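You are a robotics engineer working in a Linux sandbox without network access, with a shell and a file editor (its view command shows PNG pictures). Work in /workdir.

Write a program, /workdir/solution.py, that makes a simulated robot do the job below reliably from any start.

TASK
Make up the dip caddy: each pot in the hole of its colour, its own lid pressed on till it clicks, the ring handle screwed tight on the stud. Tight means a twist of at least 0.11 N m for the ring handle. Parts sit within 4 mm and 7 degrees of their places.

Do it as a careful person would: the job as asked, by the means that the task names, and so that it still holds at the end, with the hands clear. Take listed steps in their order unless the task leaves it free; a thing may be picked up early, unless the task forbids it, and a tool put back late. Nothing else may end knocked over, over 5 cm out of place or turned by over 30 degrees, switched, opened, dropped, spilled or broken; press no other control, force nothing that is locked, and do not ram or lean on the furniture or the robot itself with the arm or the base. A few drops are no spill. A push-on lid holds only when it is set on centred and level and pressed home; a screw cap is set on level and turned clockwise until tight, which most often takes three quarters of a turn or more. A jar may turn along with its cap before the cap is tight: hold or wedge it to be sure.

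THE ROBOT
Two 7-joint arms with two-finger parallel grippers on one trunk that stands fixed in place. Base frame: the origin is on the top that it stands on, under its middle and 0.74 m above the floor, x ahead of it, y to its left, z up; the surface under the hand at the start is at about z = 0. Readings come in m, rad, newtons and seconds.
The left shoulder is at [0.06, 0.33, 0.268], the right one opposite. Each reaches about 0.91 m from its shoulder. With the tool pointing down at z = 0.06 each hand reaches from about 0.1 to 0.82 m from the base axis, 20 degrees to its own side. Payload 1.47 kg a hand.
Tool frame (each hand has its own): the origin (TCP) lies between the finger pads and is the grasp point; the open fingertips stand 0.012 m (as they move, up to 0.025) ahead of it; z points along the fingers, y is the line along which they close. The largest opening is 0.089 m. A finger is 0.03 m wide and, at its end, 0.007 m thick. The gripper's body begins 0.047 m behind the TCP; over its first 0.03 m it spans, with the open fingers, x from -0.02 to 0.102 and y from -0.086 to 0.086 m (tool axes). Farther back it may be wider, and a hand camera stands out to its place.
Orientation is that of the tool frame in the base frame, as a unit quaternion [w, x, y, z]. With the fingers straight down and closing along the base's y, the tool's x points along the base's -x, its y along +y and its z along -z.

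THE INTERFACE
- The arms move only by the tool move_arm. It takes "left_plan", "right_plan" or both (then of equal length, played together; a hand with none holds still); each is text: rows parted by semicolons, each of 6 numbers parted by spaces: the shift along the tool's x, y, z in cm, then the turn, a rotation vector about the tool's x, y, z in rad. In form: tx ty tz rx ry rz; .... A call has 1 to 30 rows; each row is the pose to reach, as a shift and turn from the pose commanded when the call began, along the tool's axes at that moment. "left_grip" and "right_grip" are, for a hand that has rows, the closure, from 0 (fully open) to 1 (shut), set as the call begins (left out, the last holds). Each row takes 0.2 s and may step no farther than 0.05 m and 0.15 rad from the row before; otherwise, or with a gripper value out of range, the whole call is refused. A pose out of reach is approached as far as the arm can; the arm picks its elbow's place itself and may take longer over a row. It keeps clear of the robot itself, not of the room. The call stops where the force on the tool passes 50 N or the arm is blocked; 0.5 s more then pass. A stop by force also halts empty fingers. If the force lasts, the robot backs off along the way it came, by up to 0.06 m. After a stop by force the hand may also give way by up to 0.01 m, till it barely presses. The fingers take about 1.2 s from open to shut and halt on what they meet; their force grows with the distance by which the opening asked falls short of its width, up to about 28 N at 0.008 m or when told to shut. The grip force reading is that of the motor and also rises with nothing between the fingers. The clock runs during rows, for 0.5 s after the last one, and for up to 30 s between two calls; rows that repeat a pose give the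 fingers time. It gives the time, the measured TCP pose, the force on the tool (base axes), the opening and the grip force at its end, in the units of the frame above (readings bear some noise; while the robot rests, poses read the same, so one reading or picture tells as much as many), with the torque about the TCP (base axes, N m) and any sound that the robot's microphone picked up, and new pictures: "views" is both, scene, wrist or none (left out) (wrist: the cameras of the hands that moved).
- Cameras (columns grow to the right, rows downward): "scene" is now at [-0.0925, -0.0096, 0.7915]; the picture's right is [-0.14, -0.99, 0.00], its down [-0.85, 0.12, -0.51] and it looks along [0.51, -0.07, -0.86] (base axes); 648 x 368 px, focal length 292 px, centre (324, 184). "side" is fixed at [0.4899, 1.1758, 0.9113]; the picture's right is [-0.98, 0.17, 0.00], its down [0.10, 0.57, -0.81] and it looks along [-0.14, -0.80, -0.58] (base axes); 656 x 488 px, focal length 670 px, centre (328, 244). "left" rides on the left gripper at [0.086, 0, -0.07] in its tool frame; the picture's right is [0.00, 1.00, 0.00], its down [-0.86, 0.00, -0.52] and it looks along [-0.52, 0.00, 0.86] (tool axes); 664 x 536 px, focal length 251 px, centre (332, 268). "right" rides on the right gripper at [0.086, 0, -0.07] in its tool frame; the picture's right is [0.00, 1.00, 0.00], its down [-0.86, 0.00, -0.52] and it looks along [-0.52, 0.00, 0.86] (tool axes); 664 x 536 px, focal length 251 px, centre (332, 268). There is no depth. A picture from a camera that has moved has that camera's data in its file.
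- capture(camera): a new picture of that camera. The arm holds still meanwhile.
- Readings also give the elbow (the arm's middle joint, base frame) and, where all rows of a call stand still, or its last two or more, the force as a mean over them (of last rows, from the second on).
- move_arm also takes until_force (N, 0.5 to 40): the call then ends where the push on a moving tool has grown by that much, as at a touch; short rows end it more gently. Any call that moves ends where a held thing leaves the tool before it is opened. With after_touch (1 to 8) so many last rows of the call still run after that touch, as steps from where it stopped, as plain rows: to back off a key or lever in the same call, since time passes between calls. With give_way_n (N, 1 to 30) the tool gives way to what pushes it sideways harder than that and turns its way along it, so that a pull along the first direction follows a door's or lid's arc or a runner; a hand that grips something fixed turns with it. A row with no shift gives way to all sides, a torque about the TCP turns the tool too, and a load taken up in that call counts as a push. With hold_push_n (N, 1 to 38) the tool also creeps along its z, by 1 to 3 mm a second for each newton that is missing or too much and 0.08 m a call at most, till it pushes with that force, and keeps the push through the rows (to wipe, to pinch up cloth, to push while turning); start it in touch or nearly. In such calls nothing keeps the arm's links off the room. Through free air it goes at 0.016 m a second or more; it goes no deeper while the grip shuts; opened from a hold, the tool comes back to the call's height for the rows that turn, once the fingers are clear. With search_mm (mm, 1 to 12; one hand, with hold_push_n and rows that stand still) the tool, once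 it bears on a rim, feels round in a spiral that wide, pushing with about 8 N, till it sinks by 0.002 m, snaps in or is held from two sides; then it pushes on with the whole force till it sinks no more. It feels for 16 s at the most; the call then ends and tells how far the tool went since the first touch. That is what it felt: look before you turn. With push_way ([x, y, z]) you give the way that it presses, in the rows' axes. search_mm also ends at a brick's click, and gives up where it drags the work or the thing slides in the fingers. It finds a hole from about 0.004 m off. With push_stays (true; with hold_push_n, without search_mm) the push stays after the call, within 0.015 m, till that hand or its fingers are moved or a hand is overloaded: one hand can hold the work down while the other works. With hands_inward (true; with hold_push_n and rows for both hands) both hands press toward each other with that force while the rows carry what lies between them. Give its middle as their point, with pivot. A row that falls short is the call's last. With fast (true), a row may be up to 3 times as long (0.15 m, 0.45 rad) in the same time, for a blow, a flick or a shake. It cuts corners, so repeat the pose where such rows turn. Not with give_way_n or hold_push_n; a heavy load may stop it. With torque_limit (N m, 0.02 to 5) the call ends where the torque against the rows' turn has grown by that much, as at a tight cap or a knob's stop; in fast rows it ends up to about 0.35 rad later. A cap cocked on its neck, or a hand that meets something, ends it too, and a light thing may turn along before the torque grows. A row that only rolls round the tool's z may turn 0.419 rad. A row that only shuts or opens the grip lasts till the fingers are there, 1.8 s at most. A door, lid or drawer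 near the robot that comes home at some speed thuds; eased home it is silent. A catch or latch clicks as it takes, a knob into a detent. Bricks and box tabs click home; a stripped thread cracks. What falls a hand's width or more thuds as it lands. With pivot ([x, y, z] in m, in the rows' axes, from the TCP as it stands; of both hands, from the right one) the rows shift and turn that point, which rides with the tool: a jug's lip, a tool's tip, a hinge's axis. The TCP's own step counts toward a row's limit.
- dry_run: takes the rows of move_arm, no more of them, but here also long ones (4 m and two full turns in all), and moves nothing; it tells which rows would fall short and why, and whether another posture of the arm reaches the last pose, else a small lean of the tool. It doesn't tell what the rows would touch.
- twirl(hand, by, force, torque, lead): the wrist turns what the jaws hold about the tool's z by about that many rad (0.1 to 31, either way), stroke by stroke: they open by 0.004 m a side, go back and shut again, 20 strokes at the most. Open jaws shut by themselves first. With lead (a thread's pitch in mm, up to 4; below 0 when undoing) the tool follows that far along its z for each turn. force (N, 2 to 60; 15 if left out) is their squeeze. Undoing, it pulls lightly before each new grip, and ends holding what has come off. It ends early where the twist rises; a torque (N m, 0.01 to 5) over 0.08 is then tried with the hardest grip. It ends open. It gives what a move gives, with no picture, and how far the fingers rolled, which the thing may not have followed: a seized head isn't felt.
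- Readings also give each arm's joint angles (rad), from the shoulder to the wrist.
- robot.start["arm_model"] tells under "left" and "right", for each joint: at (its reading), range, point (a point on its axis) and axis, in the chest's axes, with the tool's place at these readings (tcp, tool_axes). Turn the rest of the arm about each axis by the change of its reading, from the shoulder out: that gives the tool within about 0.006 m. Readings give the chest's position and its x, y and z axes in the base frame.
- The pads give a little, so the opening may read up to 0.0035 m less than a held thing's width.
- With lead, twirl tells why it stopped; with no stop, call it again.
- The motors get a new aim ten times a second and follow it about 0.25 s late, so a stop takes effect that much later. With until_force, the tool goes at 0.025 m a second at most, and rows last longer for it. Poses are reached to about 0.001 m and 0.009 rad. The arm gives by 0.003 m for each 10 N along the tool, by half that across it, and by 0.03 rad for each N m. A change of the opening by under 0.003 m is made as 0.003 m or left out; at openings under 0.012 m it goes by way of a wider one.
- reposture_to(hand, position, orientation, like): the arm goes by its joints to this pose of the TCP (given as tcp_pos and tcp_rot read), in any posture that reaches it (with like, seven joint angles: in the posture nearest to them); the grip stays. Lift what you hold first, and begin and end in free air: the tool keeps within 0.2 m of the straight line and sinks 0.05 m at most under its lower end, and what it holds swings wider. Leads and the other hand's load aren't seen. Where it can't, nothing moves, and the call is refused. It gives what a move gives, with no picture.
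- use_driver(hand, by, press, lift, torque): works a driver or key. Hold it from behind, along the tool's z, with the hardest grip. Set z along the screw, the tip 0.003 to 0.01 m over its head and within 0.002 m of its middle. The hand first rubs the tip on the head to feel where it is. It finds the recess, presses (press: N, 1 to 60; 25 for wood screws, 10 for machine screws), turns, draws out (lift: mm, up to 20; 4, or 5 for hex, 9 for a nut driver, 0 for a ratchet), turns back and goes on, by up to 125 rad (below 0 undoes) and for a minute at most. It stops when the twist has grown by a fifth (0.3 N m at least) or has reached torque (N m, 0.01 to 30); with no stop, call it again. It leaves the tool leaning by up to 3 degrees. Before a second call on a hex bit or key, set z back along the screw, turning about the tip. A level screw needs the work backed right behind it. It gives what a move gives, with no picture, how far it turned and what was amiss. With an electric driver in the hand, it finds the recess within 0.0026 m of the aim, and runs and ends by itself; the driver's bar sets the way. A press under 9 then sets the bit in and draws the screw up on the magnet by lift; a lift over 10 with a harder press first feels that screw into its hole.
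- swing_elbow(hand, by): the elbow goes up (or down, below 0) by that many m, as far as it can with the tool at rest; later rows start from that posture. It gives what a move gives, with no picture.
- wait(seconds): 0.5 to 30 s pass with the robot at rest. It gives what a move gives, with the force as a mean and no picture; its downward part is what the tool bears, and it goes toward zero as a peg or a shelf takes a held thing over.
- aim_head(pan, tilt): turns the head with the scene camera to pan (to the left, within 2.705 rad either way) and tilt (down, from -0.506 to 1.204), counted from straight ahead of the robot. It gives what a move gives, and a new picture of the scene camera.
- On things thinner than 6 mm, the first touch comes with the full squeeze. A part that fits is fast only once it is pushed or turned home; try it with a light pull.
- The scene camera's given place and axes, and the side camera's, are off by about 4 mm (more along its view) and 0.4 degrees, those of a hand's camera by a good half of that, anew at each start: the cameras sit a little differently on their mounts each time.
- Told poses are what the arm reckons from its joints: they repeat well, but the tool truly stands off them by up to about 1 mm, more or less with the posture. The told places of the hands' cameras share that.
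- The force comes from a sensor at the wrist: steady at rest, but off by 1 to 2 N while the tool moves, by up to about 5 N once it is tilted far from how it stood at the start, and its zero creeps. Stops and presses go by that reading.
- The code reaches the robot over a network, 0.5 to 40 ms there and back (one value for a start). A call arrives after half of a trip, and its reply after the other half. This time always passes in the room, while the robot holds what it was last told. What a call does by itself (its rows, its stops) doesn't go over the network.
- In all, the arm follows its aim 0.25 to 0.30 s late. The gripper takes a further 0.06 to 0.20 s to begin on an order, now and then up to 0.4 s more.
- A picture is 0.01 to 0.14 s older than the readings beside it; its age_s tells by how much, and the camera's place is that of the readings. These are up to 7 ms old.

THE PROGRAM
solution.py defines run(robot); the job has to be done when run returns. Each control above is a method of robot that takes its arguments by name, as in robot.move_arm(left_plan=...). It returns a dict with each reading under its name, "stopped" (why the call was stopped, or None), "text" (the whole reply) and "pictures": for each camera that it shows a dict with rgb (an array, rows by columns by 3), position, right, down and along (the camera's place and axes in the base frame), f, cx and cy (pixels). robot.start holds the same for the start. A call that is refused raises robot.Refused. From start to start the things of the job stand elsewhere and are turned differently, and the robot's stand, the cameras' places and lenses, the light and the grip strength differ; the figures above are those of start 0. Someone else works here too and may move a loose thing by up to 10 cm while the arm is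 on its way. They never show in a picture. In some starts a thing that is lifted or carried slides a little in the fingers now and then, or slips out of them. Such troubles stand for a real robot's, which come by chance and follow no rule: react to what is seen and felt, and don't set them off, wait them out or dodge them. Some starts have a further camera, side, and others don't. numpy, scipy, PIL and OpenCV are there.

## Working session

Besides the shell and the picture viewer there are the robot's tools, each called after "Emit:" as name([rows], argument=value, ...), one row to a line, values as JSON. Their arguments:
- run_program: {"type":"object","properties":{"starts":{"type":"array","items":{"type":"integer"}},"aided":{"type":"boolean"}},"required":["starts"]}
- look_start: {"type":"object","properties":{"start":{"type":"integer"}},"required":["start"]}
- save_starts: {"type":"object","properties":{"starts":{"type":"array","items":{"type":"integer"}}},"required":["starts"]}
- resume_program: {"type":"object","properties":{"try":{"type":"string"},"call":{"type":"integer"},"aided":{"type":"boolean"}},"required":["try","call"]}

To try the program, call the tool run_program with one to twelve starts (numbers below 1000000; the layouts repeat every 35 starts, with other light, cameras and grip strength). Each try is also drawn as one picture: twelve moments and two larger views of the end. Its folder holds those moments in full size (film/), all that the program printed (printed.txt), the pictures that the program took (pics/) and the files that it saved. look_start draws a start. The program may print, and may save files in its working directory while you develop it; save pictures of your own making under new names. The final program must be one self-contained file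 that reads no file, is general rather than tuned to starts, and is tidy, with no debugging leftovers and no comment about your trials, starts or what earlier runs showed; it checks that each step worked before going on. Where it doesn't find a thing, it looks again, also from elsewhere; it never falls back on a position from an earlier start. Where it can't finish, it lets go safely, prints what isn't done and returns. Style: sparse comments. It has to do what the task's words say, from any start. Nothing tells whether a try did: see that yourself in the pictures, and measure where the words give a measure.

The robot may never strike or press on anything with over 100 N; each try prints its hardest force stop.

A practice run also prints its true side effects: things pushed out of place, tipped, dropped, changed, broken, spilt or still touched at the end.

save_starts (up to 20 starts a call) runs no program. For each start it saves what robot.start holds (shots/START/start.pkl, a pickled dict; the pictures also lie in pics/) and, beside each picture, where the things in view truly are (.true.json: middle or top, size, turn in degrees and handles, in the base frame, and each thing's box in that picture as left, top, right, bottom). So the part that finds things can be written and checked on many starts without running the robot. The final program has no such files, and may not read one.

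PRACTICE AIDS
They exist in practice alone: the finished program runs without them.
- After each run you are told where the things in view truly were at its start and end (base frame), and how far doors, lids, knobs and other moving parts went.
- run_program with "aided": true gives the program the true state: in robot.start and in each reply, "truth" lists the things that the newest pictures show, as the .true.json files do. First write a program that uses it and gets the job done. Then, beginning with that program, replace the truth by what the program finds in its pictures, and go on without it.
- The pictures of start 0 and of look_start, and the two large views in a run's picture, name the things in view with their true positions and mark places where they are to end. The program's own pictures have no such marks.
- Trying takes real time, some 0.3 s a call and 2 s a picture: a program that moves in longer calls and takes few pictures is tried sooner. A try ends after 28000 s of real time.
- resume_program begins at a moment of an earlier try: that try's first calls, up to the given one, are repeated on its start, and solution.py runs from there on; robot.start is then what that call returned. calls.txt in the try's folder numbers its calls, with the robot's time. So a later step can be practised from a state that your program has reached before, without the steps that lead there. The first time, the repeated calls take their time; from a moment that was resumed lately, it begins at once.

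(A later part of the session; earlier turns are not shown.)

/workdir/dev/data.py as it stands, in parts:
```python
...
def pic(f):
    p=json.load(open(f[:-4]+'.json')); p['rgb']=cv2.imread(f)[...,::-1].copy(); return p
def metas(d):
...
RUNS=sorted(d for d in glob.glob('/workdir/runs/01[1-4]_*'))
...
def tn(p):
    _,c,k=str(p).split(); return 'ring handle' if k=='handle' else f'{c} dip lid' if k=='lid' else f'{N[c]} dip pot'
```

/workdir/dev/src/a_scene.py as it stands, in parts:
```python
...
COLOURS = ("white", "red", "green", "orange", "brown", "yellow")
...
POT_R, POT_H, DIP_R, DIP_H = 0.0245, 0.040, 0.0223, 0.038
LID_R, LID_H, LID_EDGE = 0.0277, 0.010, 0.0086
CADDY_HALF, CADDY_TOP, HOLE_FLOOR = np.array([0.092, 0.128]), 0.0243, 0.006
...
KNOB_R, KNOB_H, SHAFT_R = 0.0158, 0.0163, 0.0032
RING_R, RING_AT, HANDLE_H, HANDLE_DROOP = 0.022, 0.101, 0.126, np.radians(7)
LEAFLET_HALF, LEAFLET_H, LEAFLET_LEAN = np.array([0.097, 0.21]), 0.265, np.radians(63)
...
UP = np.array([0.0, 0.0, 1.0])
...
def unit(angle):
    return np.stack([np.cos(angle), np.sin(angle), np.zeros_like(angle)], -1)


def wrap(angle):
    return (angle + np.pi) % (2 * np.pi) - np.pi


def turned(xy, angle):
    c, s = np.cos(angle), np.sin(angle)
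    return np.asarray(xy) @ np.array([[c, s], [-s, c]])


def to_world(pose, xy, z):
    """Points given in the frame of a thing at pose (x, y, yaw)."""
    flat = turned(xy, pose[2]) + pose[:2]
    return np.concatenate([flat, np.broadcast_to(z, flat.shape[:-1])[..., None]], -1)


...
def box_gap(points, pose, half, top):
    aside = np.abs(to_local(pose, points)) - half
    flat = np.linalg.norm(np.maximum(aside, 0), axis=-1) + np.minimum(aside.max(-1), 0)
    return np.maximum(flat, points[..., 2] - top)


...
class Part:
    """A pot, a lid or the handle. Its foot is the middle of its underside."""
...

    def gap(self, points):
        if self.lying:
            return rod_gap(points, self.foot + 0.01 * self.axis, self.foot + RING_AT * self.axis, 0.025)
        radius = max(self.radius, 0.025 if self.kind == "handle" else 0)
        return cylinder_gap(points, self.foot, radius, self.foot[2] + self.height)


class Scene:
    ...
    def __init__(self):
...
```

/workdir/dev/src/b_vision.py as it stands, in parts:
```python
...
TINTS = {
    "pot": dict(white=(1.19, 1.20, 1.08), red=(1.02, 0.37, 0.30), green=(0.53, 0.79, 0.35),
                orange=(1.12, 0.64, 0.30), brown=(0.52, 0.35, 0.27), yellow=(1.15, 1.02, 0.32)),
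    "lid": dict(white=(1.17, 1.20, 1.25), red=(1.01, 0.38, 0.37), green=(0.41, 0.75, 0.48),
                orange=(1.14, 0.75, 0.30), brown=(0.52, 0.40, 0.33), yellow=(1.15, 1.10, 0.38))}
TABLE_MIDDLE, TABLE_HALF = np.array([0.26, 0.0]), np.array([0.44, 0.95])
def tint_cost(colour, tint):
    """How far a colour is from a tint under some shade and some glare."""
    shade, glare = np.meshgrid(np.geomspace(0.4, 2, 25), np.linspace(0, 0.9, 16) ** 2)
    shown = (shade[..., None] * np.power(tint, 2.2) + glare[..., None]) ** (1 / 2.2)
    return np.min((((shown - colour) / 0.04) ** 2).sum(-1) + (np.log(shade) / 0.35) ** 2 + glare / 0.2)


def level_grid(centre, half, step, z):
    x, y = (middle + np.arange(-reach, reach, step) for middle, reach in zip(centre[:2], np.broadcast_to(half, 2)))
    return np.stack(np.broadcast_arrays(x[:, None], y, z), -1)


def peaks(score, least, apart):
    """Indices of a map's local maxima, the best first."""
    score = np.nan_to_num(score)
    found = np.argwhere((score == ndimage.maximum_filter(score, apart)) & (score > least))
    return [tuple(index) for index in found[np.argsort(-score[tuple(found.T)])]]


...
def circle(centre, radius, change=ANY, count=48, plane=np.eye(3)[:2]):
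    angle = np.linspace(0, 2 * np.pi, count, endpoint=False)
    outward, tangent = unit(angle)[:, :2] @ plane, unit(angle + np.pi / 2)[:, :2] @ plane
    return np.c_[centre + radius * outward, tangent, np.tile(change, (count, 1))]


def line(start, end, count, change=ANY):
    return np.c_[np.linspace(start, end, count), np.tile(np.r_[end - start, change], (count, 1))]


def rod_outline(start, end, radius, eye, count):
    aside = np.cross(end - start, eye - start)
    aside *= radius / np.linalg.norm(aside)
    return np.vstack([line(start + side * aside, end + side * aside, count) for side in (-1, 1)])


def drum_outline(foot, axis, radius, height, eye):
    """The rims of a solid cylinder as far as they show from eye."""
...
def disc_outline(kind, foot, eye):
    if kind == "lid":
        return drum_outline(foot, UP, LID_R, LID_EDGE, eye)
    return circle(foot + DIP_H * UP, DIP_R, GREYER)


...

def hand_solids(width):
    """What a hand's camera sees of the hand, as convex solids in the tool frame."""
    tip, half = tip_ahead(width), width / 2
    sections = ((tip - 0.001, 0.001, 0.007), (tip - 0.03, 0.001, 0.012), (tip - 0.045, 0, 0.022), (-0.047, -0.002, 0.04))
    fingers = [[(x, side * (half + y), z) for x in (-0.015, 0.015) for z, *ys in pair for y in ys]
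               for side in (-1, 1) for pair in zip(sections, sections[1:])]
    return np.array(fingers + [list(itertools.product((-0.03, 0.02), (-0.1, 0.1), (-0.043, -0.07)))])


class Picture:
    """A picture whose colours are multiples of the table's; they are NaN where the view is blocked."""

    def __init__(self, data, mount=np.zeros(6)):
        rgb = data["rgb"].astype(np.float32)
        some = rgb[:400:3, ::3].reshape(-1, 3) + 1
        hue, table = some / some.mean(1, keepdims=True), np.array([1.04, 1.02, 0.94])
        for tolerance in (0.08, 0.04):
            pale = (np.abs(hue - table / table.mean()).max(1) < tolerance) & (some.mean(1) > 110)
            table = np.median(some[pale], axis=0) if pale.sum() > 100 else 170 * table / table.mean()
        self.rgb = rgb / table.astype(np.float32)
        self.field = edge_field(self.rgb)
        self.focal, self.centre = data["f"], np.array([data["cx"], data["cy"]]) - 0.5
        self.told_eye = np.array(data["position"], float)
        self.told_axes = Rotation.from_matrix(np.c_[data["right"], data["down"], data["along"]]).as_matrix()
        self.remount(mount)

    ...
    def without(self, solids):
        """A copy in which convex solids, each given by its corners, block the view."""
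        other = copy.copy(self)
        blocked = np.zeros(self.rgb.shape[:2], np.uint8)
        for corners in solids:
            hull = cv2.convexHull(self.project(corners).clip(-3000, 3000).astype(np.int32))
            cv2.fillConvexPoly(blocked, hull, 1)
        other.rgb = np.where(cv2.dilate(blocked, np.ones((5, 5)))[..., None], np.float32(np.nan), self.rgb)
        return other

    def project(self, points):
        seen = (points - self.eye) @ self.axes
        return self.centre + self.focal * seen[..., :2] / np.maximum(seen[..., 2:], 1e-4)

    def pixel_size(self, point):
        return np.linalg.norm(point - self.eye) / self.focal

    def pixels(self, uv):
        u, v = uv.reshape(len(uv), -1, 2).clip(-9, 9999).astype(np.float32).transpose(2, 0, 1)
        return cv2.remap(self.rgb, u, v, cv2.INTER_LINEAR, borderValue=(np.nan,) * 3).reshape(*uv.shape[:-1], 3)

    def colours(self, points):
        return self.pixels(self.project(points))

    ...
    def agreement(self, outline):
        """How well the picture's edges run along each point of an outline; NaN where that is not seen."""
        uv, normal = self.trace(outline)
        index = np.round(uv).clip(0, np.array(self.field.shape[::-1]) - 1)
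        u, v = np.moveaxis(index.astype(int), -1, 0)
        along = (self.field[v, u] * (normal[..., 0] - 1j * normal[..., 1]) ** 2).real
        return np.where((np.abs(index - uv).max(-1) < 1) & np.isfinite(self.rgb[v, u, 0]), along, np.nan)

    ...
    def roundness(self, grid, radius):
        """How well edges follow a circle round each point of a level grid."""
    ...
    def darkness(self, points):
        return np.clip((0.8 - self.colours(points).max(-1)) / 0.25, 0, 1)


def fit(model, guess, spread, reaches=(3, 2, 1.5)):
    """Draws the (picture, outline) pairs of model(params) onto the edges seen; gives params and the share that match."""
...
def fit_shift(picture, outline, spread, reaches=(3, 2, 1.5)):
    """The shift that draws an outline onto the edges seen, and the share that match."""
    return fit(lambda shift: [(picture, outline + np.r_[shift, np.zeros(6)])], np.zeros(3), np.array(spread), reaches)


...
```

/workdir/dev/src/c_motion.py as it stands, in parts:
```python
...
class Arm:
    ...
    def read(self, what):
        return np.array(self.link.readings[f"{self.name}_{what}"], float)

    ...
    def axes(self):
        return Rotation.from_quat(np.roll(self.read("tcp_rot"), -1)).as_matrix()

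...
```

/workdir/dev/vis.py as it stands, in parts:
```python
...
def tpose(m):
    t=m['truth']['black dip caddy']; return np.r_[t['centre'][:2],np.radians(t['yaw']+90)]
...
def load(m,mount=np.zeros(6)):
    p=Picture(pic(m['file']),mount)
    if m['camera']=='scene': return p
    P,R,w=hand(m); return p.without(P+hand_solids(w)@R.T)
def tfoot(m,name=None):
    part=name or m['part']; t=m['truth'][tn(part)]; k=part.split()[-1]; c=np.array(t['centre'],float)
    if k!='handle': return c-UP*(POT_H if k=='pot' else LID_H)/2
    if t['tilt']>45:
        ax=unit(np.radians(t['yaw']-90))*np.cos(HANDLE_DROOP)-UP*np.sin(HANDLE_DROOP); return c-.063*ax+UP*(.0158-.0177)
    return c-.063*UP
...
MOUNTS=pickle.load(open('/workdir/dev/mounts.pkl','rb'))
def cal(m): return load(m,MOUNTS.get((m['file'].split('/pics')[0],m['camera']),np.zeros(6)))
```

View /workdir/dev/m.jpg

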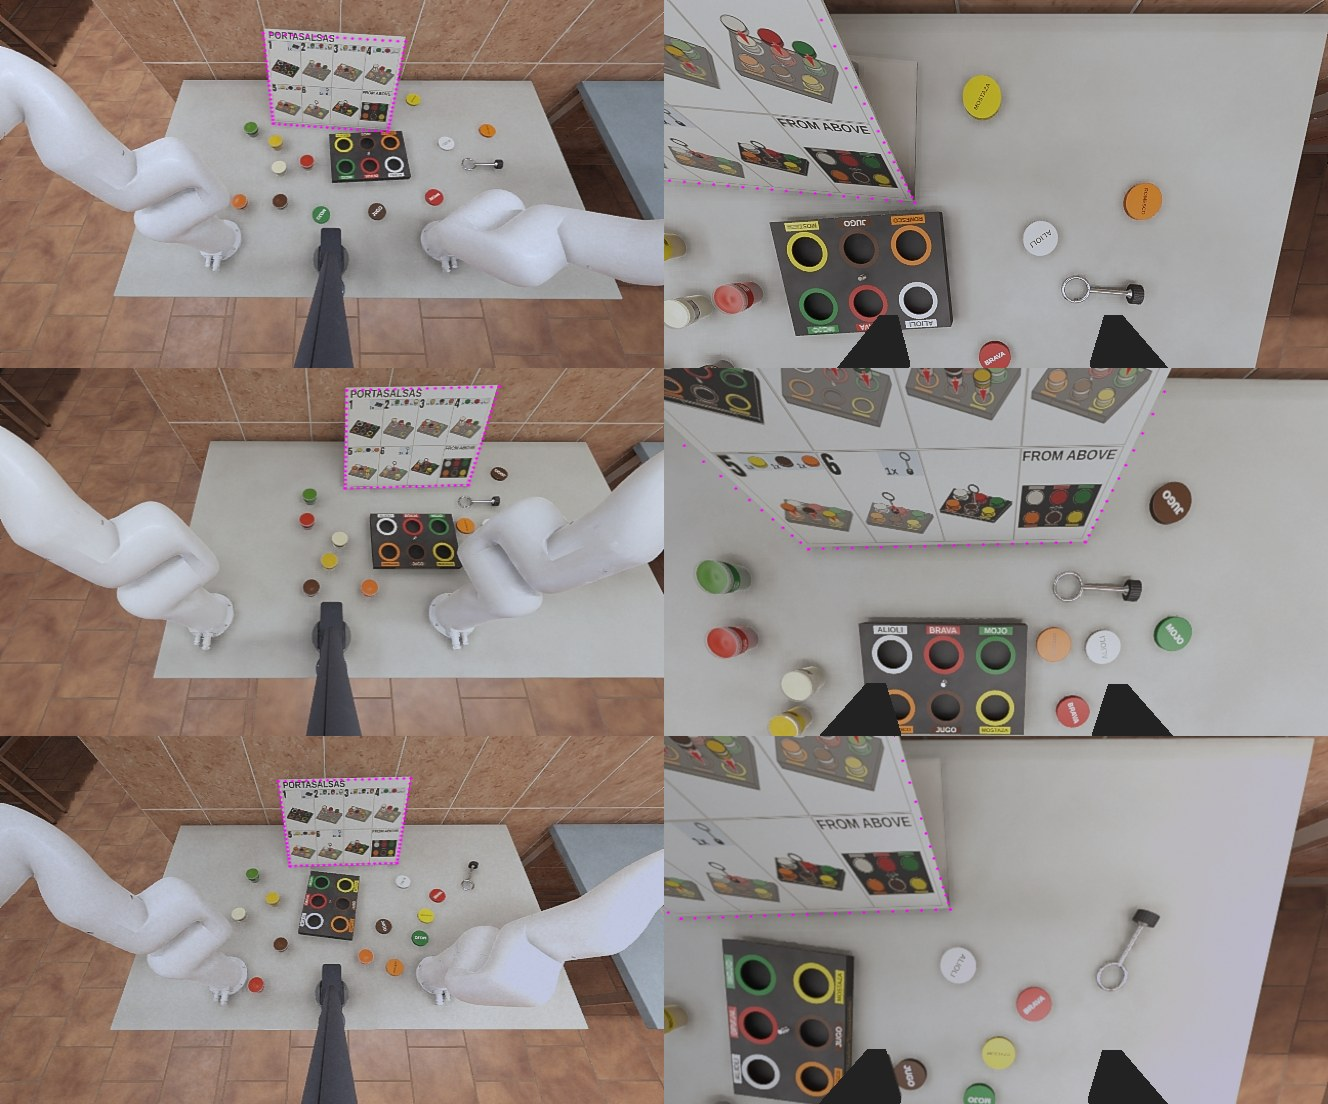

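```bash
cd /workdir && cat > /tmp/c.py <<'E'
exec(open('/workdir/dev/vis.py').read())
warnings.simplefilter('ignore')
FACE={'pot':(DIP_R,DIP_H),'lid':(LID_R,LID_EDGE)}
rows=[]
for d in RUNS[5:]:
  M=metas(d); S=[m for m in M if m['tag']=='survey'][:9]+[m for m in M if m['tag']=='grab'][:13:3]
  for m in S:
    p=cal(m); T=S[8]['truth'] if m['tag']=='survey' else m['truth']; mm=dict(m,truth=T)
    things={(k,c):tfoot(mm,f'the {c} {k}') for k in FACE for c in COLOURS if tn(f'the {c} {k}') in T}
    things={k:v for k,v in things.items() if v[2]<.003}
    cad=tpose(mm); t=T['leaflet']; lf=np.r_[t['centre'][:2],np.radians(t['yaw']+90)]
    for kind,(r,h) in FACE.items():
        step=.0025 if m['tag']=='survey' else .0015
        grid=level_grid(TABLE_MIDDLE,TABLE_HALF,step,h) if m['tag']=='survey' else level_grid(p.eye,.25,step,h)
        sc=p.roundness(grid,r)
        for ij in peaks(sc,.2,9)[:40]:
            f=grid[ij]-h*UP
            if box_gap(f-UP,cad,CADDY_HALF,0)<0.02: continue
            sh,sup=fit_shift(p,disc_outline(kind,f,p.eye),(.005,.005,1e-6)); f=f+sh
            face=p.colours(level_grid(f,.0145,.001,h)); col=np.nanmedian(face,(0,1))
            g=face.mean(-1); g=np.where(np.isfinite(g),g,np.nanmedian(g)); hp=np.abs(g-cv2.GaussianBlur(g,(0,0),3,borderType=cv2.BORDER_REFLECT))
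            lab=('none','none')
            for (k,c),v in things.items():
                if np.linalg.norm(p.project(v+FACE[k][1]*UP)-p.project(f+h*UP))*p.pixel_size(f)<(.012 if m['camera']=='scene' else .008): lab=(k,c)
            rows.append(dict(file=m['file'],cam=m['camera'],tag=m['tag'],kind=kind,lab=lab,round=sc[ij],sup=sup,px=p.pixel_size(f),col=col,let=np.percentile(hp,90),foot=f,
               seen=np.isfinite(p.agreement(disc_outline(kind,f,p.eye))).mean(),cost=[tint_cost(col,TINTS[kind][c]) for c in COLOURS],steep=(p.eye-f)[2]/np.linalg.norm(p.eye-f)))
pickle.dump(rows,open('/tmp/rows.pkl','wb')); print(len(rows))
E
time python3 /tmp/c.py; cat > /tmp/d.py <<'E'
import pickle,numpy as np
np.set_printoptions(suppress=True,linewidth=170)
R=pickle.load(open('/tmp/rows.pkl','rb')); C="white red green orange brown yellow".split()
q=lambda v:np.nanpercentile(v,[2,15,50,85,98]).round(2) if len(v) else ''
for lo,hi in ((0,.001),(.001,.002),(.002,.0028),(.0028,.006)):
  print('px',lo,hi)
  for kind in('pot','lid'):
    for name,f in (('true',lambda r:r['lab'][0]==kind and r['lab'][1]!='white'),('white',lambda r:r['lab']==(kind,'white')),('other',lambda r:r['lab'][0] not in (kind,'none')),('none',lambda r:r['lab'][0]=='none')):
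        X=[r for r in R if lo<r['px']<=hi and r['kind']==kind and f(r) and r['seen']>.7]
        print(f' {kind} {name:6}{len(X):5} rnd',q([r['round'] for r in X]),'sup',q([r['sup'] for r in X]),'let',q([r['let']*10 for r in X]),'cost',q([r['cost'][C.index(r['lab'][1])] if name!='none' else min(r['cost']) for r in X]))
E
python3 /tmp/d.py
```

```text
13056
px 0 0.001
 pot true     47 rnd [0.61 0.69 0.77 0.81 0.84] sup [0.5  0.56 0.71 0.79 0.83] let [0.08 0.12 0.27 0.38 0.56] cost [0.16 0.3  0.96 2.11 3.42]
 pot white    18 rnd [0.53 0.63 0.68 0.71 0.73] sup [0.34 0.4  0.46 0.5  0.51] let [0.09 0.1  0.12 0.16 0.21] cost [0.19 0.39 0.84 2.1  6.36]
 pot other    71 rnd [0.47 0.62 0.74 0.79 0.82] sup [0.   0.1  0.52 0.72 0.86] let [0.31 0.61 1.83 3.28 4.31] cost [ 0.19  0.94  2.66  9.89 13.76]
 pot none    310 rnd [0.2  0.21 0.25 0.32 0.47] sup [0.   0.01 0.06 0.13 0.3 ] let [0.07 0.11 0.63 1.64 2.5 ] cost [ 0.49  2.24  4.67  8.99 20.22]
 lid true     47 rnd [0.58 0.67 0.73 0.83 0.85] sup [0.43 0.77 0.88 0.91 0.93] let [0.24 0.76 2.77 3.82 4.62] cost [0.07 0.38 0.93 2.05 5.65]
 lid white    15 rnd [0.53 0.76 0.8  0.83 0.84] sup [0.4  0.73 0.8  0.83 0.84] let [0.87 1.05 2.01 3.27 3.4 ] cost [0.15 0.25 0.9  1.36 1.57]
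 lid other    61 rnd [0.59 0.68 0.74 0.78 0.81] sup [0.42 0.51 0.64 0.73 0.78] let [0.07 0.1  0.17 0.31 0.49] cost [ 0.72  3.09  7.19 15.91 21.61]
 lid none    245 rnd [0.2  0.21 0.24 0.31 0.46] sup [0.08 0.11 0.15 0.2  0.27] let [0.06 0.1  0.62 1.43 1.99] cost [ 0.51  1.72  3.52  8.63 17.05]
px 0.001 0.002
 pot true    206 rnd [0.52 0.66 0.79 0.85 0.88] sup [0.5  0.67 0.82 0.95 0.98] let [0.06 0.11 0.23 0.37 0.56] cost [0.15 0.29 0.71 2.   5.18]
 pot white    30 rnd [0.64 0.76 0.78 0.79 0.81] sup [0.13 0.2  0.38 0.57 0.66] let [0.04 0.07 0.09 0.12 0.16] cost [0.24 0.45 0.98 2.68 3.96]
 pot other   223 rnd [0.44 0.47 0.51 0.56 0.71] sup [0.03 0.24 0.32 0.35 0.61] let [0.26 0.45 1.17 2.14 3.29] cost [ 0.28  0.99  3.18  9.23 14.2 ]
 pot none   2286 rnd [0.21 0.23 0.26 0.33 0.47] sup [0.   0.05 0.12 0.2  0.3 ] let [0.06 0.1  0.18 1.19 1.96] cost [ 0.26  1.78  4.9   6.9  15.26]
 lid true    184 rnd [0.45 0.67 0.77 0.84 0.87] sup [0.53 0.78 0.84 0.9  0.96] let [0.24 0.39 1.29 2.41 3.54] cost [0.15 0.41 1.02 2.09 5.61]
 lid white    36 rnd [0.6  0.76 0.78 0.8  0.81] sup [0.73 0.73 0.78 0.87 0.96] let [0.46 0.77 1.11 1.66 2.32] cost [0.03 0.18 0.55 0.92 2.  ]
 lid other   226 rnd [0.38 0.48 0.53 0.58 0.69] sup [0.27 0.32 0.37 0.44 0.56] let [0.06 0.09 0.2  0.34 0.55] cost [ 0.72  1.71  4.46 11.83 23.11]
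 lid none   2179 rnd [0.2  0.22 0.25 0.31 0.46] sup [0.11 0.15 0.2  0.26 0.33] let [0.05 0.1  0.16 1.15 1.93] cost [ 0.51  1.86  5.07  7.71 10.67]
px 0.002 0.0028
 pot true    108 rnd [0.48 0.6  0.73 0.78 0.82] sup [0.5  0.59 0.66 0.74 0.93] let [0.06 0.09 0.22 0.38 0.59] cost [0.08 0.3  1.07 2.31 4.16]
 pot white    21 rnd [0.63 0.7  0.77 0.78 0.79] sup [0.15 0.18 0.33 0.53 0.79] let [0.04 0.05 0.09 0.13 0.15] cost [0.34 0.56 1.09 2.14 3.05]
 pot other   114 rnd [0.42 0.47 0.5  0.55 0.58] sup [0.01 0.05 0.33 0.37 0.38] let [0.3  0.44 1.07 1.95 2.41] cost [ 0.29  1.27  5.54  9.7  13.28]
 pot none   1948 rnd [0.21 0.23 0.26 0.34 0.49] sup [0.   0.04 0.14 0.23 0.41] let [0.05 0.1  0.16 0.92 1.83] cost [ 0.36  2.38  5.42  7.13 17.58]
 lid true    109 rnd [0.54 0.63 0.69 0.78 0.82] sup [0.76 0.83 0.87 0.92 0.94] let [0.29 0.46 1.31 1.98 2.46] cost [ 0.18  0.42  1.21  2.98 11.99]
 lid white    29 rnd [0.67 0.75 0.79 0.8  0.82] sup [0.77 0.8  0.83 0.87 0.91] let [0.47 0.57 0.93 1.23 1.49] cost [0.1  0.21 0.8  2.71 8.03]
 lid other    93 rnd [0.36 0.46 0.51 0.58 0.61] sup [0.25 0.32 0.4  0.47 0.52] let [0.05 0.08 0.16 0.33 0.57] cost [ 0.71  1.45  5.   11.27 22.72]
 lid none   2123 rnd [0.2  0.22 0.25 0.32 0.51] sup [0.11 0.14 0.18 0.24 0.4 ] let [0.05 0.09 0.16 0.81 1.7 ] cost [ 0.68  1.93  4.92  7.92 15.5 ]
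px 0.0028 0.006
 pot true     85 rnd [0.45 0.72 0.78 0.82 0.84] sup [0.5  0.7  0.84 0.91 0.94] let [0.05 0.07 0.12 0.16 0.25] cost [0.14 0.36 1.73 4.25 7.97]
 pot white    17 rnd [0.54 0.75 0.78 0.8  0.82] sup [0.27 0.49 0.72 0.82 0.85] let [0.05 0.06 0.08 0.12 0.15] cost [0.13 0.26 0.64 1.68 3.6 ]
 pot other    69 rnd [0.39 0.42 0.46 0.55 0.63] sup [0.01 0.3  0.39 0.44 0.5 ] let [0.31 0.49 1.11 1.88 2.48] cost [ 0.36  0.95  4.57  9.91 13.96]
 pot none    464 rnd [0.24 0.29 0.32 0.36 0.61] sup [0.   0.1  0.22 0.32 0.48] let [0.06 0.09 0.19 0.91 1.62] cost [ 0.47  1.76  4.31  6.57 15.38]
 lid true     63 rnd [0.32 0.67 0.75 0.81 0.84] sup [0.31 0.75 0.82 0.87 0.92] let [0.3  0.43 1.18 1.82 2.34] cost [ 0.24  0.58  1.5   7.71 22.65]
 lid white    14 rnd [0.36 0.64 0.79 0.81 0.82] sup [0.36 0.68 0.7  0.73 0.83] let [0.2  0.5  0.77 1.1  1.27] cost [0.24 0.45 0.84 2.49 3.07]
 lid other    82 rnd [0.36 0.45 0.52 0.57 0.6 ] sup [0.28 0.33 0.38 0.43 0.47] let [0.06 0.09 0.18 0.27 0.38] cost [ 2.28  4.27 10.84 20.72 24.85]
 lid none    591 rnd [0.22 0.27 0.31 0.38 0.57] sup [0.15 0.19 0.27 0.36 0.45] let [0.04 0.08 0.25 0.95 1.57] cost [ 0.28  1.15  3.81  7.23 12.3 ]
real	1m15.983s
user	1m16.134s
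sys	0m0.790s
```

```bash
cd /workdir && cat > /tmp/d.py <<'E'
import pickle,numpy as np
from scipy.optimize import minimize
np.set_printoptions(suppress=True,linewidth=170)
R=pickle.load(open('/tmp/rows.pkl','rb')); C="white red green orange brown yellow".split()
for kind in('pot','lid'):
    X=[];Y=[];I=[]
    for r in R:
        if r['kind']!=kind or not np.isfinite(r['let']) or r['seen']<.5: continue
        for c,cost in zip(C,r['cost']):
            l=np.log(np.clip(r['let'],.02,.12)/.05)
            X.append([1,r['round'],r['sup'],np.sqrt(cost),l]); Y.append(r['lab']==(kind,c)); I.append((r,c))
    X=np.array(X);Y=np.array(Y)
    w=minimize(lambda w:np.logaddexp(0,-(2*Y-1)*(X@w)).sum()+.01*w@w,np.zeros(X.shape[1])).x; s=X@w
    print(kind,w.round(1),'true',np.percentile(s[Y],[1,5,20,50,90]).round(1),'false top',np.sort(s[~Y])[::-1][[0,3,10,30,100,300]].round(1),Y.sum())
    for i in np.argsort(-np.where(Y,-99,s))[:14]:
        r,c=I[i]; print('  FP',c,r['lab'],r['file'][14:],X[i,1:].round(2),s[i].round(1),r['foot'][:2].round(2),round(r['px']*1e3,1))
E
python3 /tmp/d.py
```

```text
pot [-7.9 11.1  7.5 -3.1 -3.3] true [-3.7 -1.3  1.9  4.8  8.6] false top [ 7.7  6.2  2.7 -0.2 -1.7 -3.3] 575
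  FP yellow ('none', 'none') 013_start28/pics/040_scene.png [ 0.74  0.77  0.45 -0.92] 7.7 [0.34 0.45] 3.7
  FP brown ('none', 'none') 013_start26/pics/039_scene.png [ 0.79  0.9   0.85 -0.73] 7.4 [0.19 0.27] 3.8
  FP brown ('none', 'none') 013_start38/pics/038_scene.png [ 0.79  0.97  1.18 -0.61] 6.4 [ 0.02 -0.1 ] 2.6
  FP green ('none', 'none') 013_start26/pics/039_scene.png [ 0.72  0.81  0.96 -0.92] 6.2 [0.28 0.27] 4.0
  FP red ('none', 'none') 013_start28/pics/040_scene.png [ 0.71  0.66  1.24 -0.92] 4.1 [0.49 0.48] 4.0
  FP orange ('lid', 'orange') 013_start13/pics/193_left.png [ 0.83  0.52  0.97 -0.37] 3.4 [ 0.09 -0.2 ] 0.7
  FP orange ('lid', 'orange') 014_start1/pics/273_right.png [ 0.8   0.89  1.5  -0.05] 3.2 [ 0.48 -0.57] 0.7
  FP orange ('lid', 'orange') 013_start26/pics/298_right.png [ 0.8   0.78  1.34 -0.1 ] 3.0 [ 0.36 -0.29] 1.1
  FP orange ('lid', 'orange') 013_start38/pics/254_left.png [ 0.73  0.61  1.08 -0.44] 2.9 [ 0.08 -0.44] 1.1
  FP green ('none', 'none') 013_start38/pics/038_scene.png [ 0.75  0.78  2.09 -0.92] 2.8 [0.45 0.14] 3.2
  FP white ('none', 'none') 013_start26/pics/039_scene.png [ 0.78  0.73  2.12 -0.92] 2.7 [0.47 0.32] 4.4
  FP brown ('none', 'none') 013_start28/pics/040_scene.png [ 0.65  0.67  0.95 -0.33] 2.5 [0.35 0.54] 3.9
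  FP yellow ('none', 'none') 013_start32/pics/012_left.png [ 0.74  0.57  1.86 -0.92] 1.9 [ 0.12 -0.19] 2.9
  FP yellow ('lid', 'yellow') 013_start32/pics/389_right.png [0.82 0.72 1.17 0.44] 1.5 [ 0.09 -0.64] 0.7
lid [-7.2  0.8 15.  -2.1  0.4] true [-4.8 -1.2  2.5  3.9  5.5] false top [ 5.6  3.9  0.5 -0.6 -2.  -3.5] 520
  FP brown ('none', 'none') 013_start26/pics/036_right.png [0.62 0.84 0.33 0.88] 5.6 [ 0.58 -0.41] 2.9
  FP brown ('none', 'none') 013_start23/pics/038_scene.png [0.76 0.81 0.55 0.88] 4.8 [ 0.41 -0.48] 4.8
  FP brown ('none', 'none') 013_start26/pics/039_scene.png [0.62 0.78 0.47 0.88] 4.3 [ 0.58 -0.4 ] 4.8
  FP white ('none', 'none') 013_start38/pics/038_scene.png [0.79 0.87 1.4  0.88] 3.9 [ 0.02 -0.21] 2.7
  FP brown ('none', 'none') 013_start38/pics/038_scene.png [0.7  0.74 0.89 0.88] 3.0 [-0.08 -0.3 ] 2.8
  FP brown ('lid', 'white') 013_start20/pics/008_left.png [0.79 0.91 2.32 0.72] 2.4 [ 0.16 -0.36] 2.4
  FP brown ('lid', 'white') 013_start20/pics/035_right.png [0.78 0.83 2.03 0.57] 1.8 [ 0.16 -0.36] 2.2
  FP brown ('lid', 'white') 014_start73/pics/029_right.png [0.8  0.84 2.38 0.59] 1.2 [ 0.02 -0.2 ] 2.4
  FP brown ('lid', 'white') 014_start55/pics/036_right.png [0.79 0.85 2.54 0.88] 1.1 [ 0.16 -0.36] 2.2
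  FP brown ('none', 'none') 013_start19/pics/008_left.png [0.59 0.52 0.32 0.88] 0.7 [ 0.4  -0.25] 2.1
  FP brown ('none', 'none') 014_start54/pics/008_left.png [0.52 0.57 0.8  0.88] 0.5 [ 0.4  -0.25] 2.0
  FP red ('pot', 'red') 014_start30/pics/072_left.png [ 0.69  0.6   0.8  -0.92] 0.3 [0.07 0.07] 1.0
  FP brown ('none', 'none') 013_start38/pics/025_right.png [0.63 0.49 0.38 0.88] 0.3 [-0.07 -0.28] 2.4
  FP orange ('none', 'none') 014_start34/pics/010_left.png [ 0.58  0.52  0.38 -0.06] 0.3 [ 0.4  -0.25] 2.1
```

```bash
cd /workdir && cat > /tmp/c.py <<'E'
exec(open('/workdir/dev/vis.py').read())
warnings.simplefilter('ignore')
import collections,functools
R=pickle.load(open('/tmp/rows.pkl','rb')); FACE={'pot':(DIP_R,DIP_H),'lid':(LID_R,LID_EDGE)}
@functools.lru_cache(2)
def P(f,cam): return Picture(pic(f),MOUNTS.get((f.split('/pics')[0],cam),np.zeros(6)))
out=collections.defaultdict(list)
for r in R:
    if r['lab'][0]=='none' or r['seen']<.8 or r['round']<.45: continue
    p=P(r['file'],r['cam']); g=p.colours(level_grid(r['foot'],.0145,.0007,FACE[r['kind']][1])).sum(-1)/3
    if not np.isfinite(g).all(): continue
    s=max(1.5,1.2*r['px']/.0007)
    hp=np.abs(cv2.GaussianBlur(g,(0,0),.4*s)-cv2.GaussianBlur(g,(0,0),1.6*s))
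    hp2=np.abs(g-ndimage.median_filter(g,13))
    out[int(np.digitize(r['px'],[.0012,.002])),r['lab'][0], r['lab'][1] in('orange','yellow')].append([r['let'],np.percentile(hp,96),np.percentile(hp2,96),hp.std()])
for k in sorted(out): v=np.array(out[k])*100; print(k,len(v),*[np.percentile(v[:,i],[1,10,50,90,99]).round(1) for i in range(4)])
E
python3 /tmp/c.py
```

```text
(0, 'lid', False) 97 [ 8.1 14.3 28.7 40.1 47. ] [10.8 16.5 26.4 35.1 39.2] [20.6 29.9 51.1 72.3 83.4] [ 3.5  5.4  8.5 11.2 12.9]
(0, 'lid', True) 45 [ 1.8  3.3  6.8 10.7 13. ] [ 3.   3.8  7.7 11.5 14.8] [ 6.1  7.2 15.5 27.1 32.4] [1.1 1.3 2.5 3.8 4.7]
(0, 'pot', False) 73 [0.7 0.9 1.5 4.  6.5] [0.5 0.6 1.1 3.3 7. ] [0.9 1.  1.8 5.3 8. ] [0.2 0.2 0.3 1.1 2.1]
(0, 'pot', True) 75 [0.6 0.9 2.5 3.2 5.2] [0.5 0.7 1.7 2.5 3.4] [0.8 1.2 3.2 4.7 6.4] [0.1 0.2 0.5 0.7 1. ]
(1, 'lid', False) 264 [ 4.7  9.4 16.8 27.4 34.7] [ 5.6 10.3 16.2 22.9 29.8] [ 7.4 10.7 23.3 39.9 53.6] [1.7 3.2 5.1 7.4 9.3]
(1, 'lid', True) 133 [1.1 3.  4.7 7.7 9.8] [ 1.3  3.3  6.1  8.6 11.5] [ 2.   4.9  8.3 16.4 19.9] [0.4 1.1 1.9 2.7 4.4]
(1, 'pot', False) 259 [0.4 0.8 1.9 4.  6.6] [0.5 0.9 3.2 6.8 9.1] [0.5 1.  3.1 6.2 7.6] [0.2 0.3 1.1 2.  2.6]
(1, 'pot', True) 154 [0.6 0.9 2.1 3.4 4.4] [0.7 1.1 3.2 5.  6.1] [0.8 1.4 2.8 4.  5.4] [0.2 0.4 1.  1.4 1.7]
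(2, 'lid', False) 238 [ 4.9  7.9 14.4 20.4 25.5] [ 7.2  9.5 17.8 26.2 32.5] [ 7.   9.5 18.1 28.4 35.5] [2.  2.8 5.4 7.1 8.4]
(2, 'lid', True) 117 [2.2 3.1 4.8 6.5 8.2] [ 3.3  4.8  6.6  8.5 11.4] [ 3.4  4.1  7.1 10.7 14.5] [1.  1.4 1.9 2.4 3. ]
(2, 'pot', False) 248 [0.4 0.7 1.3 3.5 6.2] [ 0.5  1.   2.4  6.5 10.1] [0.6 1.  2.1 5.2 8.2] [0.1 0.3 0.9 2.  3.1]
(2, 'pot', True) 120 [0.5 0.7 1.5 3.1 4.2] [0.8 1.3 2.7 5.2 6.4] [0.6 1.2 2.  3.9 5.1] [0.3 0.5 0.9 1.5 1.8]
```

```bash
cd /workdir && python3 - <<'E'
s=open('dev/src/a_scene.py').read()
s=s.replace('''    def gap(self, points):
        if self.lying:''','''    def solid(self, foot=None):
        """The corners of a prism round the part."""
        foot, axis = self.foot if foot is None else foot, self.axis
        across = np.cross(axis, unit(self.yaw + np.pi / 2))
        rim = unit(np.linspace(0, 2 * np.pi, 16, endpoint=False))[:, :2] @ [unit(self.yaw + np.pi / 2), across]
        top = 0.025 if self.kind == "handle" else self.radius
        return foot + np.vstack([self.radius * rim, top * rim + self.height * axis])

    def gap(self, points):
        if self.lying:''')
open('dev/src/a_scene.py','w').write(s)

s=open('dev/src/b_vision.py').read()
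s=s.replace('''def hand_solids(width):''','''def handle_outline(foot, yaw, lying, eye):
    axis = Part("handle", yaw=yaw, lying=lying).axis
    plane = np.array([axis, unit(yaw + lying * np.pi / 2)])
    knob = [drum_outline(foot, axis, KNOB_R, KNOB_H, eye)[::2], rod_outline(foot, foot + KNOB_H * axis, KNOB_R, eye, 4 * lying)]
    ring = [circle(foot + RING_AT * axis, RING_R + side * SHAFT_R, count=16, plane=plane) for side in (-1, 1)]
    return np.vstack([*knob, rod_outline(foot + 0.03 * axis, foot + 0.072 * axis, SHAFT_R, eye, 12), *ring])


def leaflet_corners(pose):
    low = LEAFLET_HALF * [(-1, 1), (-1, -1)]
    high = low[::-1] + (LEAFLET_H / np.tan(LEAFLET_LEAN), 0)
    return np.vstack([to_world(pose, low, 0), to_world(pose, high, LEAFLET_H)])


def leaflet_outline(pose):
    corners = leaflet_corners(pose)
    return np.vstack([line(start, end, 16)[1:-1] for start, end in zip(corners, np.roll(corners, -1, 0))])


def hand_solids(width):''')
s=s.replace('''    def __init__(self, data, mount=np.zeros(6)):
        rgb''','''    def __init__(self, camera, data, mount):
        self.camera = camera
        rgb''')
s=s.replace('''            hull = cv2.convexHull(self.project(corners).clip(-3000, 3000).astype(np.int32))
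            cv2.fillConvexPoly(blocked, hull, 1)
''','''            if ((corners - self.eye) @ self.axes[:, 2]).max() > 0.02:
                hull = cv2.convexHull(self.project(corners).clip(-1e6, 1e6).astype(np.int32))
                cv2.fillConvexPoly(blocked, hull, 1)
''').replace("np.maximum(seen[..., 2:], 1e-4)","np.maximum(seen[..., 2:], 0.01)")
s+='''

def seek_leaflet(pictures, caddy):
    """The pose behind the caddy at which the leaflet's outline shows best, and the share of it that matches."""
    grid = level_grid(caddy[:2] + (0.3, 0), (0.2, 0.3), 0.006, 0)
    options = []
    for yaw in np.radians(np.arange(-14, 15, 2)):
        outlines = leaflet_outline(np.array([0, 0, yaw]))[::2] + np.pad(grid, ((0, 0), (0, 0), (0, 6)))[:, :, None]
        score = np.nansum(pictures[-1].agreement(outlines), -1)
        options += [(score[index], np.r_[grid[index][:2], yaw]) for index in peaks(score, 0, 5)[:3]]
    fits = [fit(lambda pose: [(picture, leaflet_outline(pose)) for picture in pictures], guess, np.array([0.01, 0.01, 0.03]),
                (5, 3, 2)) for _, guess in sorted(options, key=lambda option: -option[0])[:8]]
    return max(fits, key=lambda found: found[1], default=(None, 0))


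@dataclass(eq=False)
class Sighting:
    """Something like a part in one picture, with the log odds for each colour that it may have."""
    picture: Picture
    part: Part
    odds: dict


def sight_discs(picture, kind, centre, half):
    """Pots or lids that stand as high as centre and within half of it."""
    radius, top = (DIP_R, DIP_H) if kind == "pot" else (LID_R, LID_EDGE)
    step = 0.0015 if picture.eye[2] < 0.3 else 0.0025
    grid = level_grid(centre, half, step, centre[2] + top)
    roundness = picture.roundness(grid, radius)
    for index in peaks(roundness, 0.38, 9)[:30]:
        foot = grid[index] - top * UP
        shift, match = fit_shift(picture, disc_outline(kind, foot, picture.eye), (0.005, 0.005, 1e-6), (4, 2.5, 1.5))
        face = picture.colours(level_grid(foot + shift, 0.0145, 0.0007, centre[2] + top))
        seen = np.isfinite(face[..., 0])
        if seen.mean() > 0.6:
            colour = np.median(face[seen], 0)
            grey = np.where(seen, face.mean(-1), colour.mean())
            lettering = np.percentile(np.abs(grey - ndimage.median_filter(grey, 13)), 96)
            lidlike = np.log(np.clip(lettering / 0.06, 0.45, 2.2)) * np.interp(picture.pixel_size(foot), (0.001, 0.002), (5, 2))
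            odds = 11 * roundness[index] + 7.5 * match - 8 + (lidlike if kind == "lid" else -lidlike)
            yield Sighting(picture, Part(kind, foot=foot + shift),
                           {name: odds - 3 * np.sqrt(tint_cost(colour, tint)) for name, tint in TINTS[kind].items()})


def sight_handles(picture, centre, half):
    """Dark knobs with a shaft and a ring, lying or standing."""
    grid = level_grid(centre, half, 0.003, KNOB_R)
    dark = np.nan_to_num(picture.darkness(grid), nan=0.3)
    blob = cv2.blur(dark, (5, 5)) - (441 * cv2.blur(dark, (21, 21)) - 225 * cv2.blur(dark, (15, 15))) / 216
    for index, lying in itertools.product(peaks(blob, 0.45, 9)[:6], (True, False)):
        def placed(pose):
            handle = Part("handle", yaw=pose[2], lying=lying)
            handle.foot = np.r_[pose[:2], KNOB_R - 0.001] - KNOB_H / 2 * handle.axis if lying else np.r_[pose[:2], 0]
            return handle

        def model(pose):
            return [(picture, handle_outline(placed(pose).foot, pose[2], lying, picture.eye))]

        poses = [np.r_[grid[index][:2], yaw] for yaw in np.radians(np.arange(0, 360, 3) if lying else np.arange(0, 180, 12))]
        guess = poses[np.argmax(np.nansum(picture.agreement(np.array([model(pose)[0][1] for pose in poses], dtype=object)), -1))] if 0 else max(poses, key=lambda pose: np.nansum(picture.agreement(model(pose)[0][1])))
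        pose, match = fit(model, guess, np.array([0.004, 0.004, 0.08]), (5, 3, 2, 1.5))
        yield Sighting(picture, placed(pose), {"ring": 25 * (match - 0.36)})
'''
s=s.replace('''poses[np.argmax(np.nansum(picture.agreement(np.array([model(pose)[0][1] for pose in poses], dtype=object)), -1))] if 0 else ''','')
open('dev/src/b_vision.py','w').write(s)
s=open('dev/vis.py').read()
s=s.replace("p=Picture(pic(m['file']),mount)","p=Picture(m['camera'],pic(m['file']),mount)")
open('dev/vis.py','w').write(s)
E
cat > /tmp/c.py <<'E'
exec(open('/workdir/dev/vis.py').read())
import collections
out=collections.defaultdict(list)
for d in RUNS:
    M=metas(d); S=[m for m in M if m['tag']=='survey'][:9]; t0=time.time(); P=[cal(m) for m in S]
    t=S[-1]['truth']['leaflet']; lf=np.r_[t['centre'][:2],np.radians(t['yaw']+90)]
    pose,sup=seek_leaflet(P,tpose(S[-1])); s=f"{os.path.basename(d)} {((pose-lf)*1000).round()} {sup:.2f} {time.time()-t0:.1f}s"; t0=time.time()
    G=[m for m in M if m['tag']=='grab' and m['part'].endswith('handle')][:3]
    for m in S+G:
        T=dict(m,truth=S[-1]['truth']) if m['tag']=='survey' else m; f=tfoot(T,'the ring handle'); t=T['truth']['ring handle']; ly=t['tilt']>45
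        p=cal(m).without([leaflet_corners(lf)])
        for g in sight_handles(p,*((TABLE_MIDDLE,TABLE_HALF) if m['tag']=='survey' else (p.eye,.3))):
            e=(g.part.foot-f)*1000; dy=np.degrees(wrap(g.part.yaw-np.radians(t['yaw']-90)) if ly else wrap(2*(g.part.yaw-np.radians(t['yaw'])))/2)
            ok=np.linalg.norm(e)<20 and g.part.lying==ly and (abs(dy)<10 or not ly)
            out[m['tag'],ly,'true' if ok else 'near' if np.linalg.norm(e)<30 else 'false'].append([g.odds['ring']/25+.36,np.linalg.norm(e[:2]),abs(dy),e[2]])
            if not ok and g.odds['ring']>1: s+=f"\n    FP {m['file'][14:]} {g.part.foot.round(2)} {g.part.lying} {g.odds['ring']:.1f} {e.round()} {dy:.0f}"
    print(s,f'{time.time()-t0:.1f}s')
for k in sorted(out): v=np.array(out[k]); print(k,len(v),*[np.percentile(v[:,i],[0,10,50,90,100]).round(2 if i==0 else 1) for i in range(4 if k[2]=='true' else 1)])
E
time python3 /tmp/c.py
```

```text
Traceback (most recent call last):
  File "/tmp/c.py", line 12, in <module>
    for g in sight_handles(p,*((TABLE_MIDDLE,TABLE_HALF) if m['tag']=='survey' else (p.eye,.3))):
             ~~~~~~~~~~~~~^^^^^^^^^^^^^^^^^^^^^^^^^^^^^^^^^^^^^^^^^^^^^^^^^^^^^^^^^^^^^^^^^^^^^^
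  File "b_vision", line 315, in sight_handles
  File "b_vision", line 224, in fit
ValueError: operands could not be broadcast together with shapes (87,) (100,) 

real	0m3.799s
user	0m3.835s
sys	0m0.117s
```

```bash
cd /workdir && python3 - <<'E'
s=open('dev/src/b_vision.py').read()
a=s.index('def handle_outline'); b=s.index('def leaflet_corners')
s=s[:a]+'''def handle_outline(handle, eye):
    foot, axis = handle.foot, handle.axis
    plane = np.array([axis, unit(handle.yaw + handle.lying * np.pi / 2)])
    knob = [drum_outline(foot, axis, KNOB_R, KNOB_H, eye)[::2],
            rod_outline(foot, foot + KNOB_H * axis, KNOB_R, eye, 4 * handle.lying)]
    ring = [circle(foot + RING_AT * axis, RING_R + side * SHAFT_R, count=16, plane=plane) for side in (-1, 1)]
    return np.vstack([*knob, rod_outline(foot + 0.03 * axis, foot + 0.072 * axis, SHAFT_R, eye, 12), *ring])


def moved(outline, pivot, motion):
    """An outline turned by motion[2] about pivot and shifted by motion[:2]."""
    points = to_world(motion + np.r_[pivot[:2], 0], outline[:, :2] - pivot[:2], outline[:, 2])
    return np.c_[points, turned(outline[:, 3:5], motion[2]), outline[:, 5:]]


'''+s[b:]
a=s.index('    for index, lying in itertools.product(peaks(blob')
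s=s[:a]+'''    for index, lying in itertools.product(peaks(blob, 0.45, 9)[:6], (True, False)):
        handles = [Part("handle", yaw=yaw, lying=lying) for yaw in np.radians(range(0, 360, 3) if lying else range(0, 180, 12))]
        for handle in handles:
            handle.foot = grid[index] - handle.axis * (KNOB_H / 2 if lying else KNOB_R)
        handle = max(handles, key=lambda option: np.nansum(picture.agreement(handle_outline(option, picture.eye))))
        outline = handle_outline(handle, picture.eye)
        motion, match = fit(lambda trial: [(picture, moved(outline, handle.foot, trial))], np.zeros(3),
                            np.array([0.004, 0.004, 0.08]), (5, 3, 2, 1.5))
        handle.foot, handle.yaw = handle.foot + np.r_[motion[:2], 0], handle.yaw + motion[2]
        yield Sighting(picture, handle, {"ring": 25 * (match - 0.36)})
'''
open('dev/src/b_vision.py','w').write(s)
E
time python3 /tmp/c.py
```

```text
011_start0 [2. 8. 1.] 0.48 1.2s 5.5s
012_start17 [10.  0.  3.] 0.43 1.1s 5.3s
012_start3 [ 1. -1. -6.] 0.42 1.1s 4.7s
012_start4 [ 9. -3. -5.] 0.40 1.1s 5.0s
012_start9 [ 8. -3. 21.] 0.35 1.1s 5.1s
013_start12 [ 8.  3. 10.] 0.40 1.1s
    FP 013_start12/pics/032_right.png [ 0.2  -0.17  0.02] True 2.1 [-339.  396.    1.] -69 5.3s
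013_start13 [ 3.  0. -5.] 0.50 1.1s 4.9s
013_start19 [3. 0. 6.] 0.51 1.1s 5.3s
013_start20 [10.  2. -2.] 0.45 1.1s
    FP 013_start20/pics/031_right.png [ 0.38 -0.17  0.02] True 3.6 [-34. 121.   1.] -81 4.7s
013_start23 [3. 8. 7.] 0.49 1.0s
    FP 013_start23/pics/015_left.png [ 0.45 -0.07  0.02] True 3.1 [109. 314.   1.] -159 5.0s
013_start24 [ -1.  -4. -24.] 0.32 1.1s 5.3s
013_start26 [10.  9. -5.] 0.38 1.1s 5.2s
013_start28 [2. 1. 4.] 0.50 1.1s
    FP 013_start28/pics/018_left.png [0.38 0.19 0.02] True 2.1 [-67. 409.   1.] -129 5.1s
013_start32 [ 3. -1.  6.] 0.46 1.0s 5.2s
013_start38 [18. -9. 25.] 0.31 1.0s
    FP 013_start38/pics/2414_right.png [ 0.29 -0.04  0.02] True 1.1 [ -41. -155.   17.] -85 5.2s
014_start1 [12. -0. 21.] 0.28 1.1s 5.1s
014_start30 [ 6.  5. 32.] 0.37 1.1s 5.3s
014_start33 [  9.   0. -17.] 0.46 1.1s 5.3s
014_start34 [ 14.  -3. -43.] 0.35 1.1s
    FP 014_start34/pics/036_right.png [ 0.47 -0.83  0.02] True 1.1 [ 104. -386.    1.] -61 5.0s
014_start48 [ 3.  1. -2.] 0.52 1.1s 5.0s
014_start54 [ 3. -1.  5.] 0.62 1.1s 4.9s
014_start55 [ 8.  2. 11.] 0.42 1.1s 4.9s
014_start73 [ 20.  -3. -25.] 0.27 1.0s 5.4s
('grab', False, 'false') 196 [0.01 0.05 0.12 0.2  0.4 ]
('grab', False, 'near') 23 [0.14 0.15 0.18 0.29 0.35]
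('grab', False, 'true') 21 [0.09 0.14 0.17 0.24 0.43] [1.4 2.7 7.5 8.9 9.3] [ 0.   3.7 17.1 27.5 30.9] [0. 0. 0. 0. 0.]
('grab', True, 'false') 194 [0.02 0.06 0.13 0.21 0.27]
('grab', True, 'near') 35 [0.03 0.05 0.08 0.19 0.24]
('grab', True, 'true') 33 [0.11 0.18 0.28 0.42 0.49] [ 0.6  0.7  4.1  7.7 18.6] [0.1 0.5 1.6 4.3 6.1] [1. 1. 1. 1. 1.]
('survey', True, 'false') 2173 [0.   0.07 0.14 0.24 0.5 ]
('survey', True, 'near') 151 [0.05 0.09 0.15 0.24 0.38]
('survey', True, 'true') 144 [0.16 0.37 0.46 0.54 0.58] [ 0.   0.3  1.6  7.7 16.7] [0.  0.1 0.9 3.8 7.5] [1. 1. 1. 1. 1.]
real	2m23.672s
user	2m23.495s
sys	0m0.453s
```

```bash
cd /workdir && python3 - <<'E'
s=open('dev/src/b_vision.py').read()
s=s.replace('''    def pixels(self, uv):''','''    def reaches(self, point, slack):
        """Shrinking ranges, in pixels, in which to look for the edges of a thing that may be off by slack."""
        first = max(slack / self.pixel_size(point), 3)
        return np.geomspace(first, 1.5, int(np.log(first) / 0.5) + 1)

    def pixels(self, uv):''')
s=s.replace("blob = cv2.blur(dark, (5, 5)) - (441","blob = cv2.GaussianBlur(dark, (0, 0), 2.5) - (441").replace("peaks(blob, 0.45, 9)[:6]","peaks(blob, 0.35, 9)[:6]")
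s=s.replace('''            handle.foot = grid[index] - handle.axis * (KNOB_H / 2 if lying else KNOB_R)
''','''            handle.foot = knob - KNOB_H / 2 * handle.axis
''').replace('''        handles = [Part("handle", yaw''','''        ray = grid[index] - picture.eye
        knob = picture.eye + ray * ((KNOB_R - 0.001 if lying else KNOB_H / 2) - picture.eye[2]) / ray[2]
        handles = [Part("handle", yaw''').replace("np.array([0.004, 0.004, 0.08]), (5, 3, 2, 1.5))","np.array([0.004, 0.004, 0.08]), picture.reaches(knob, 0.005))")
s=s.replace("(0.005, 0.005, 1e-6), (4, 2.5, 1.5))","(0.005, 0.005, 1e-6), picture.reaches(foot, 0.0025))")
open('dev/src/b_vision.py','w').write(s)
s=open('/tmp/c.py').read()
s=s.replace("pose,sup=seek_leaflet(P,tpose(S[-1])); s=f\"{os.path.basename(d)} {((pose-lf)*1000).round()} {sup:.2f} {time.time()-t0:.1f}s\"","s=''").replace("print(s,f'{time.time()-t0:.1f}s')","print(s,end='')").replace("for d in RUNS:","for d in RUNS[8:]:")
open('/tmp/c.py','w').write(s)
E
time python3 /tmp/c.py
```

```text
    FP 014_start30/pics/035_right.png [ 0.01 -0.91 -0.  ] False 1.6 [-511. -376.  -16.] -125('grab', False, 'false') 136 [0.03 0.07 0.13 0.2  0.28]
('grab', False, 'near') 14 [0.2  0.2  0.25 0.27 0.29]
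('grab', False, 'true') 14 [0.27 0.3  0.43 0.48 0.48] [0.4 0.8 1.4 2.  2.2] [ 1.9  2.7  5.9  9.2 13.7] [-0. -0. -0. -0. -0.]
('grab', True, 'false') 138 [0.04 0.06 0.13 0.19 0.28]
('grab', True, 'near') 19 [0.05 0.07 0.09 0.2  0.24]
('grab', True, 'true') 19 [0.35 0.36 0.41 0.46 0.48] [0.3 0.6 1.1 3.  3.5] [0.1 0.2 1.  2.5 3.6] [0. 0. 0. 0. 0.]
('survey', True, 'false') 1502 [0.   0.08 0.15 0.25 0.42]
('survey', True, 'near') 51 [0.07 0.1  0.15 0.23 0.3 ]
('survey', True, 'true') 49 [0.28 0.35 0.46 0.54 0.6 ] [ 0.1  0.5  1.8  8.1 12.7] [0.  0.2 1.  4.5 8.1] [0. 0. 0. 0. 0.]
real	1m26.063s
user	1m25.927s
sys	0m0.255s
```

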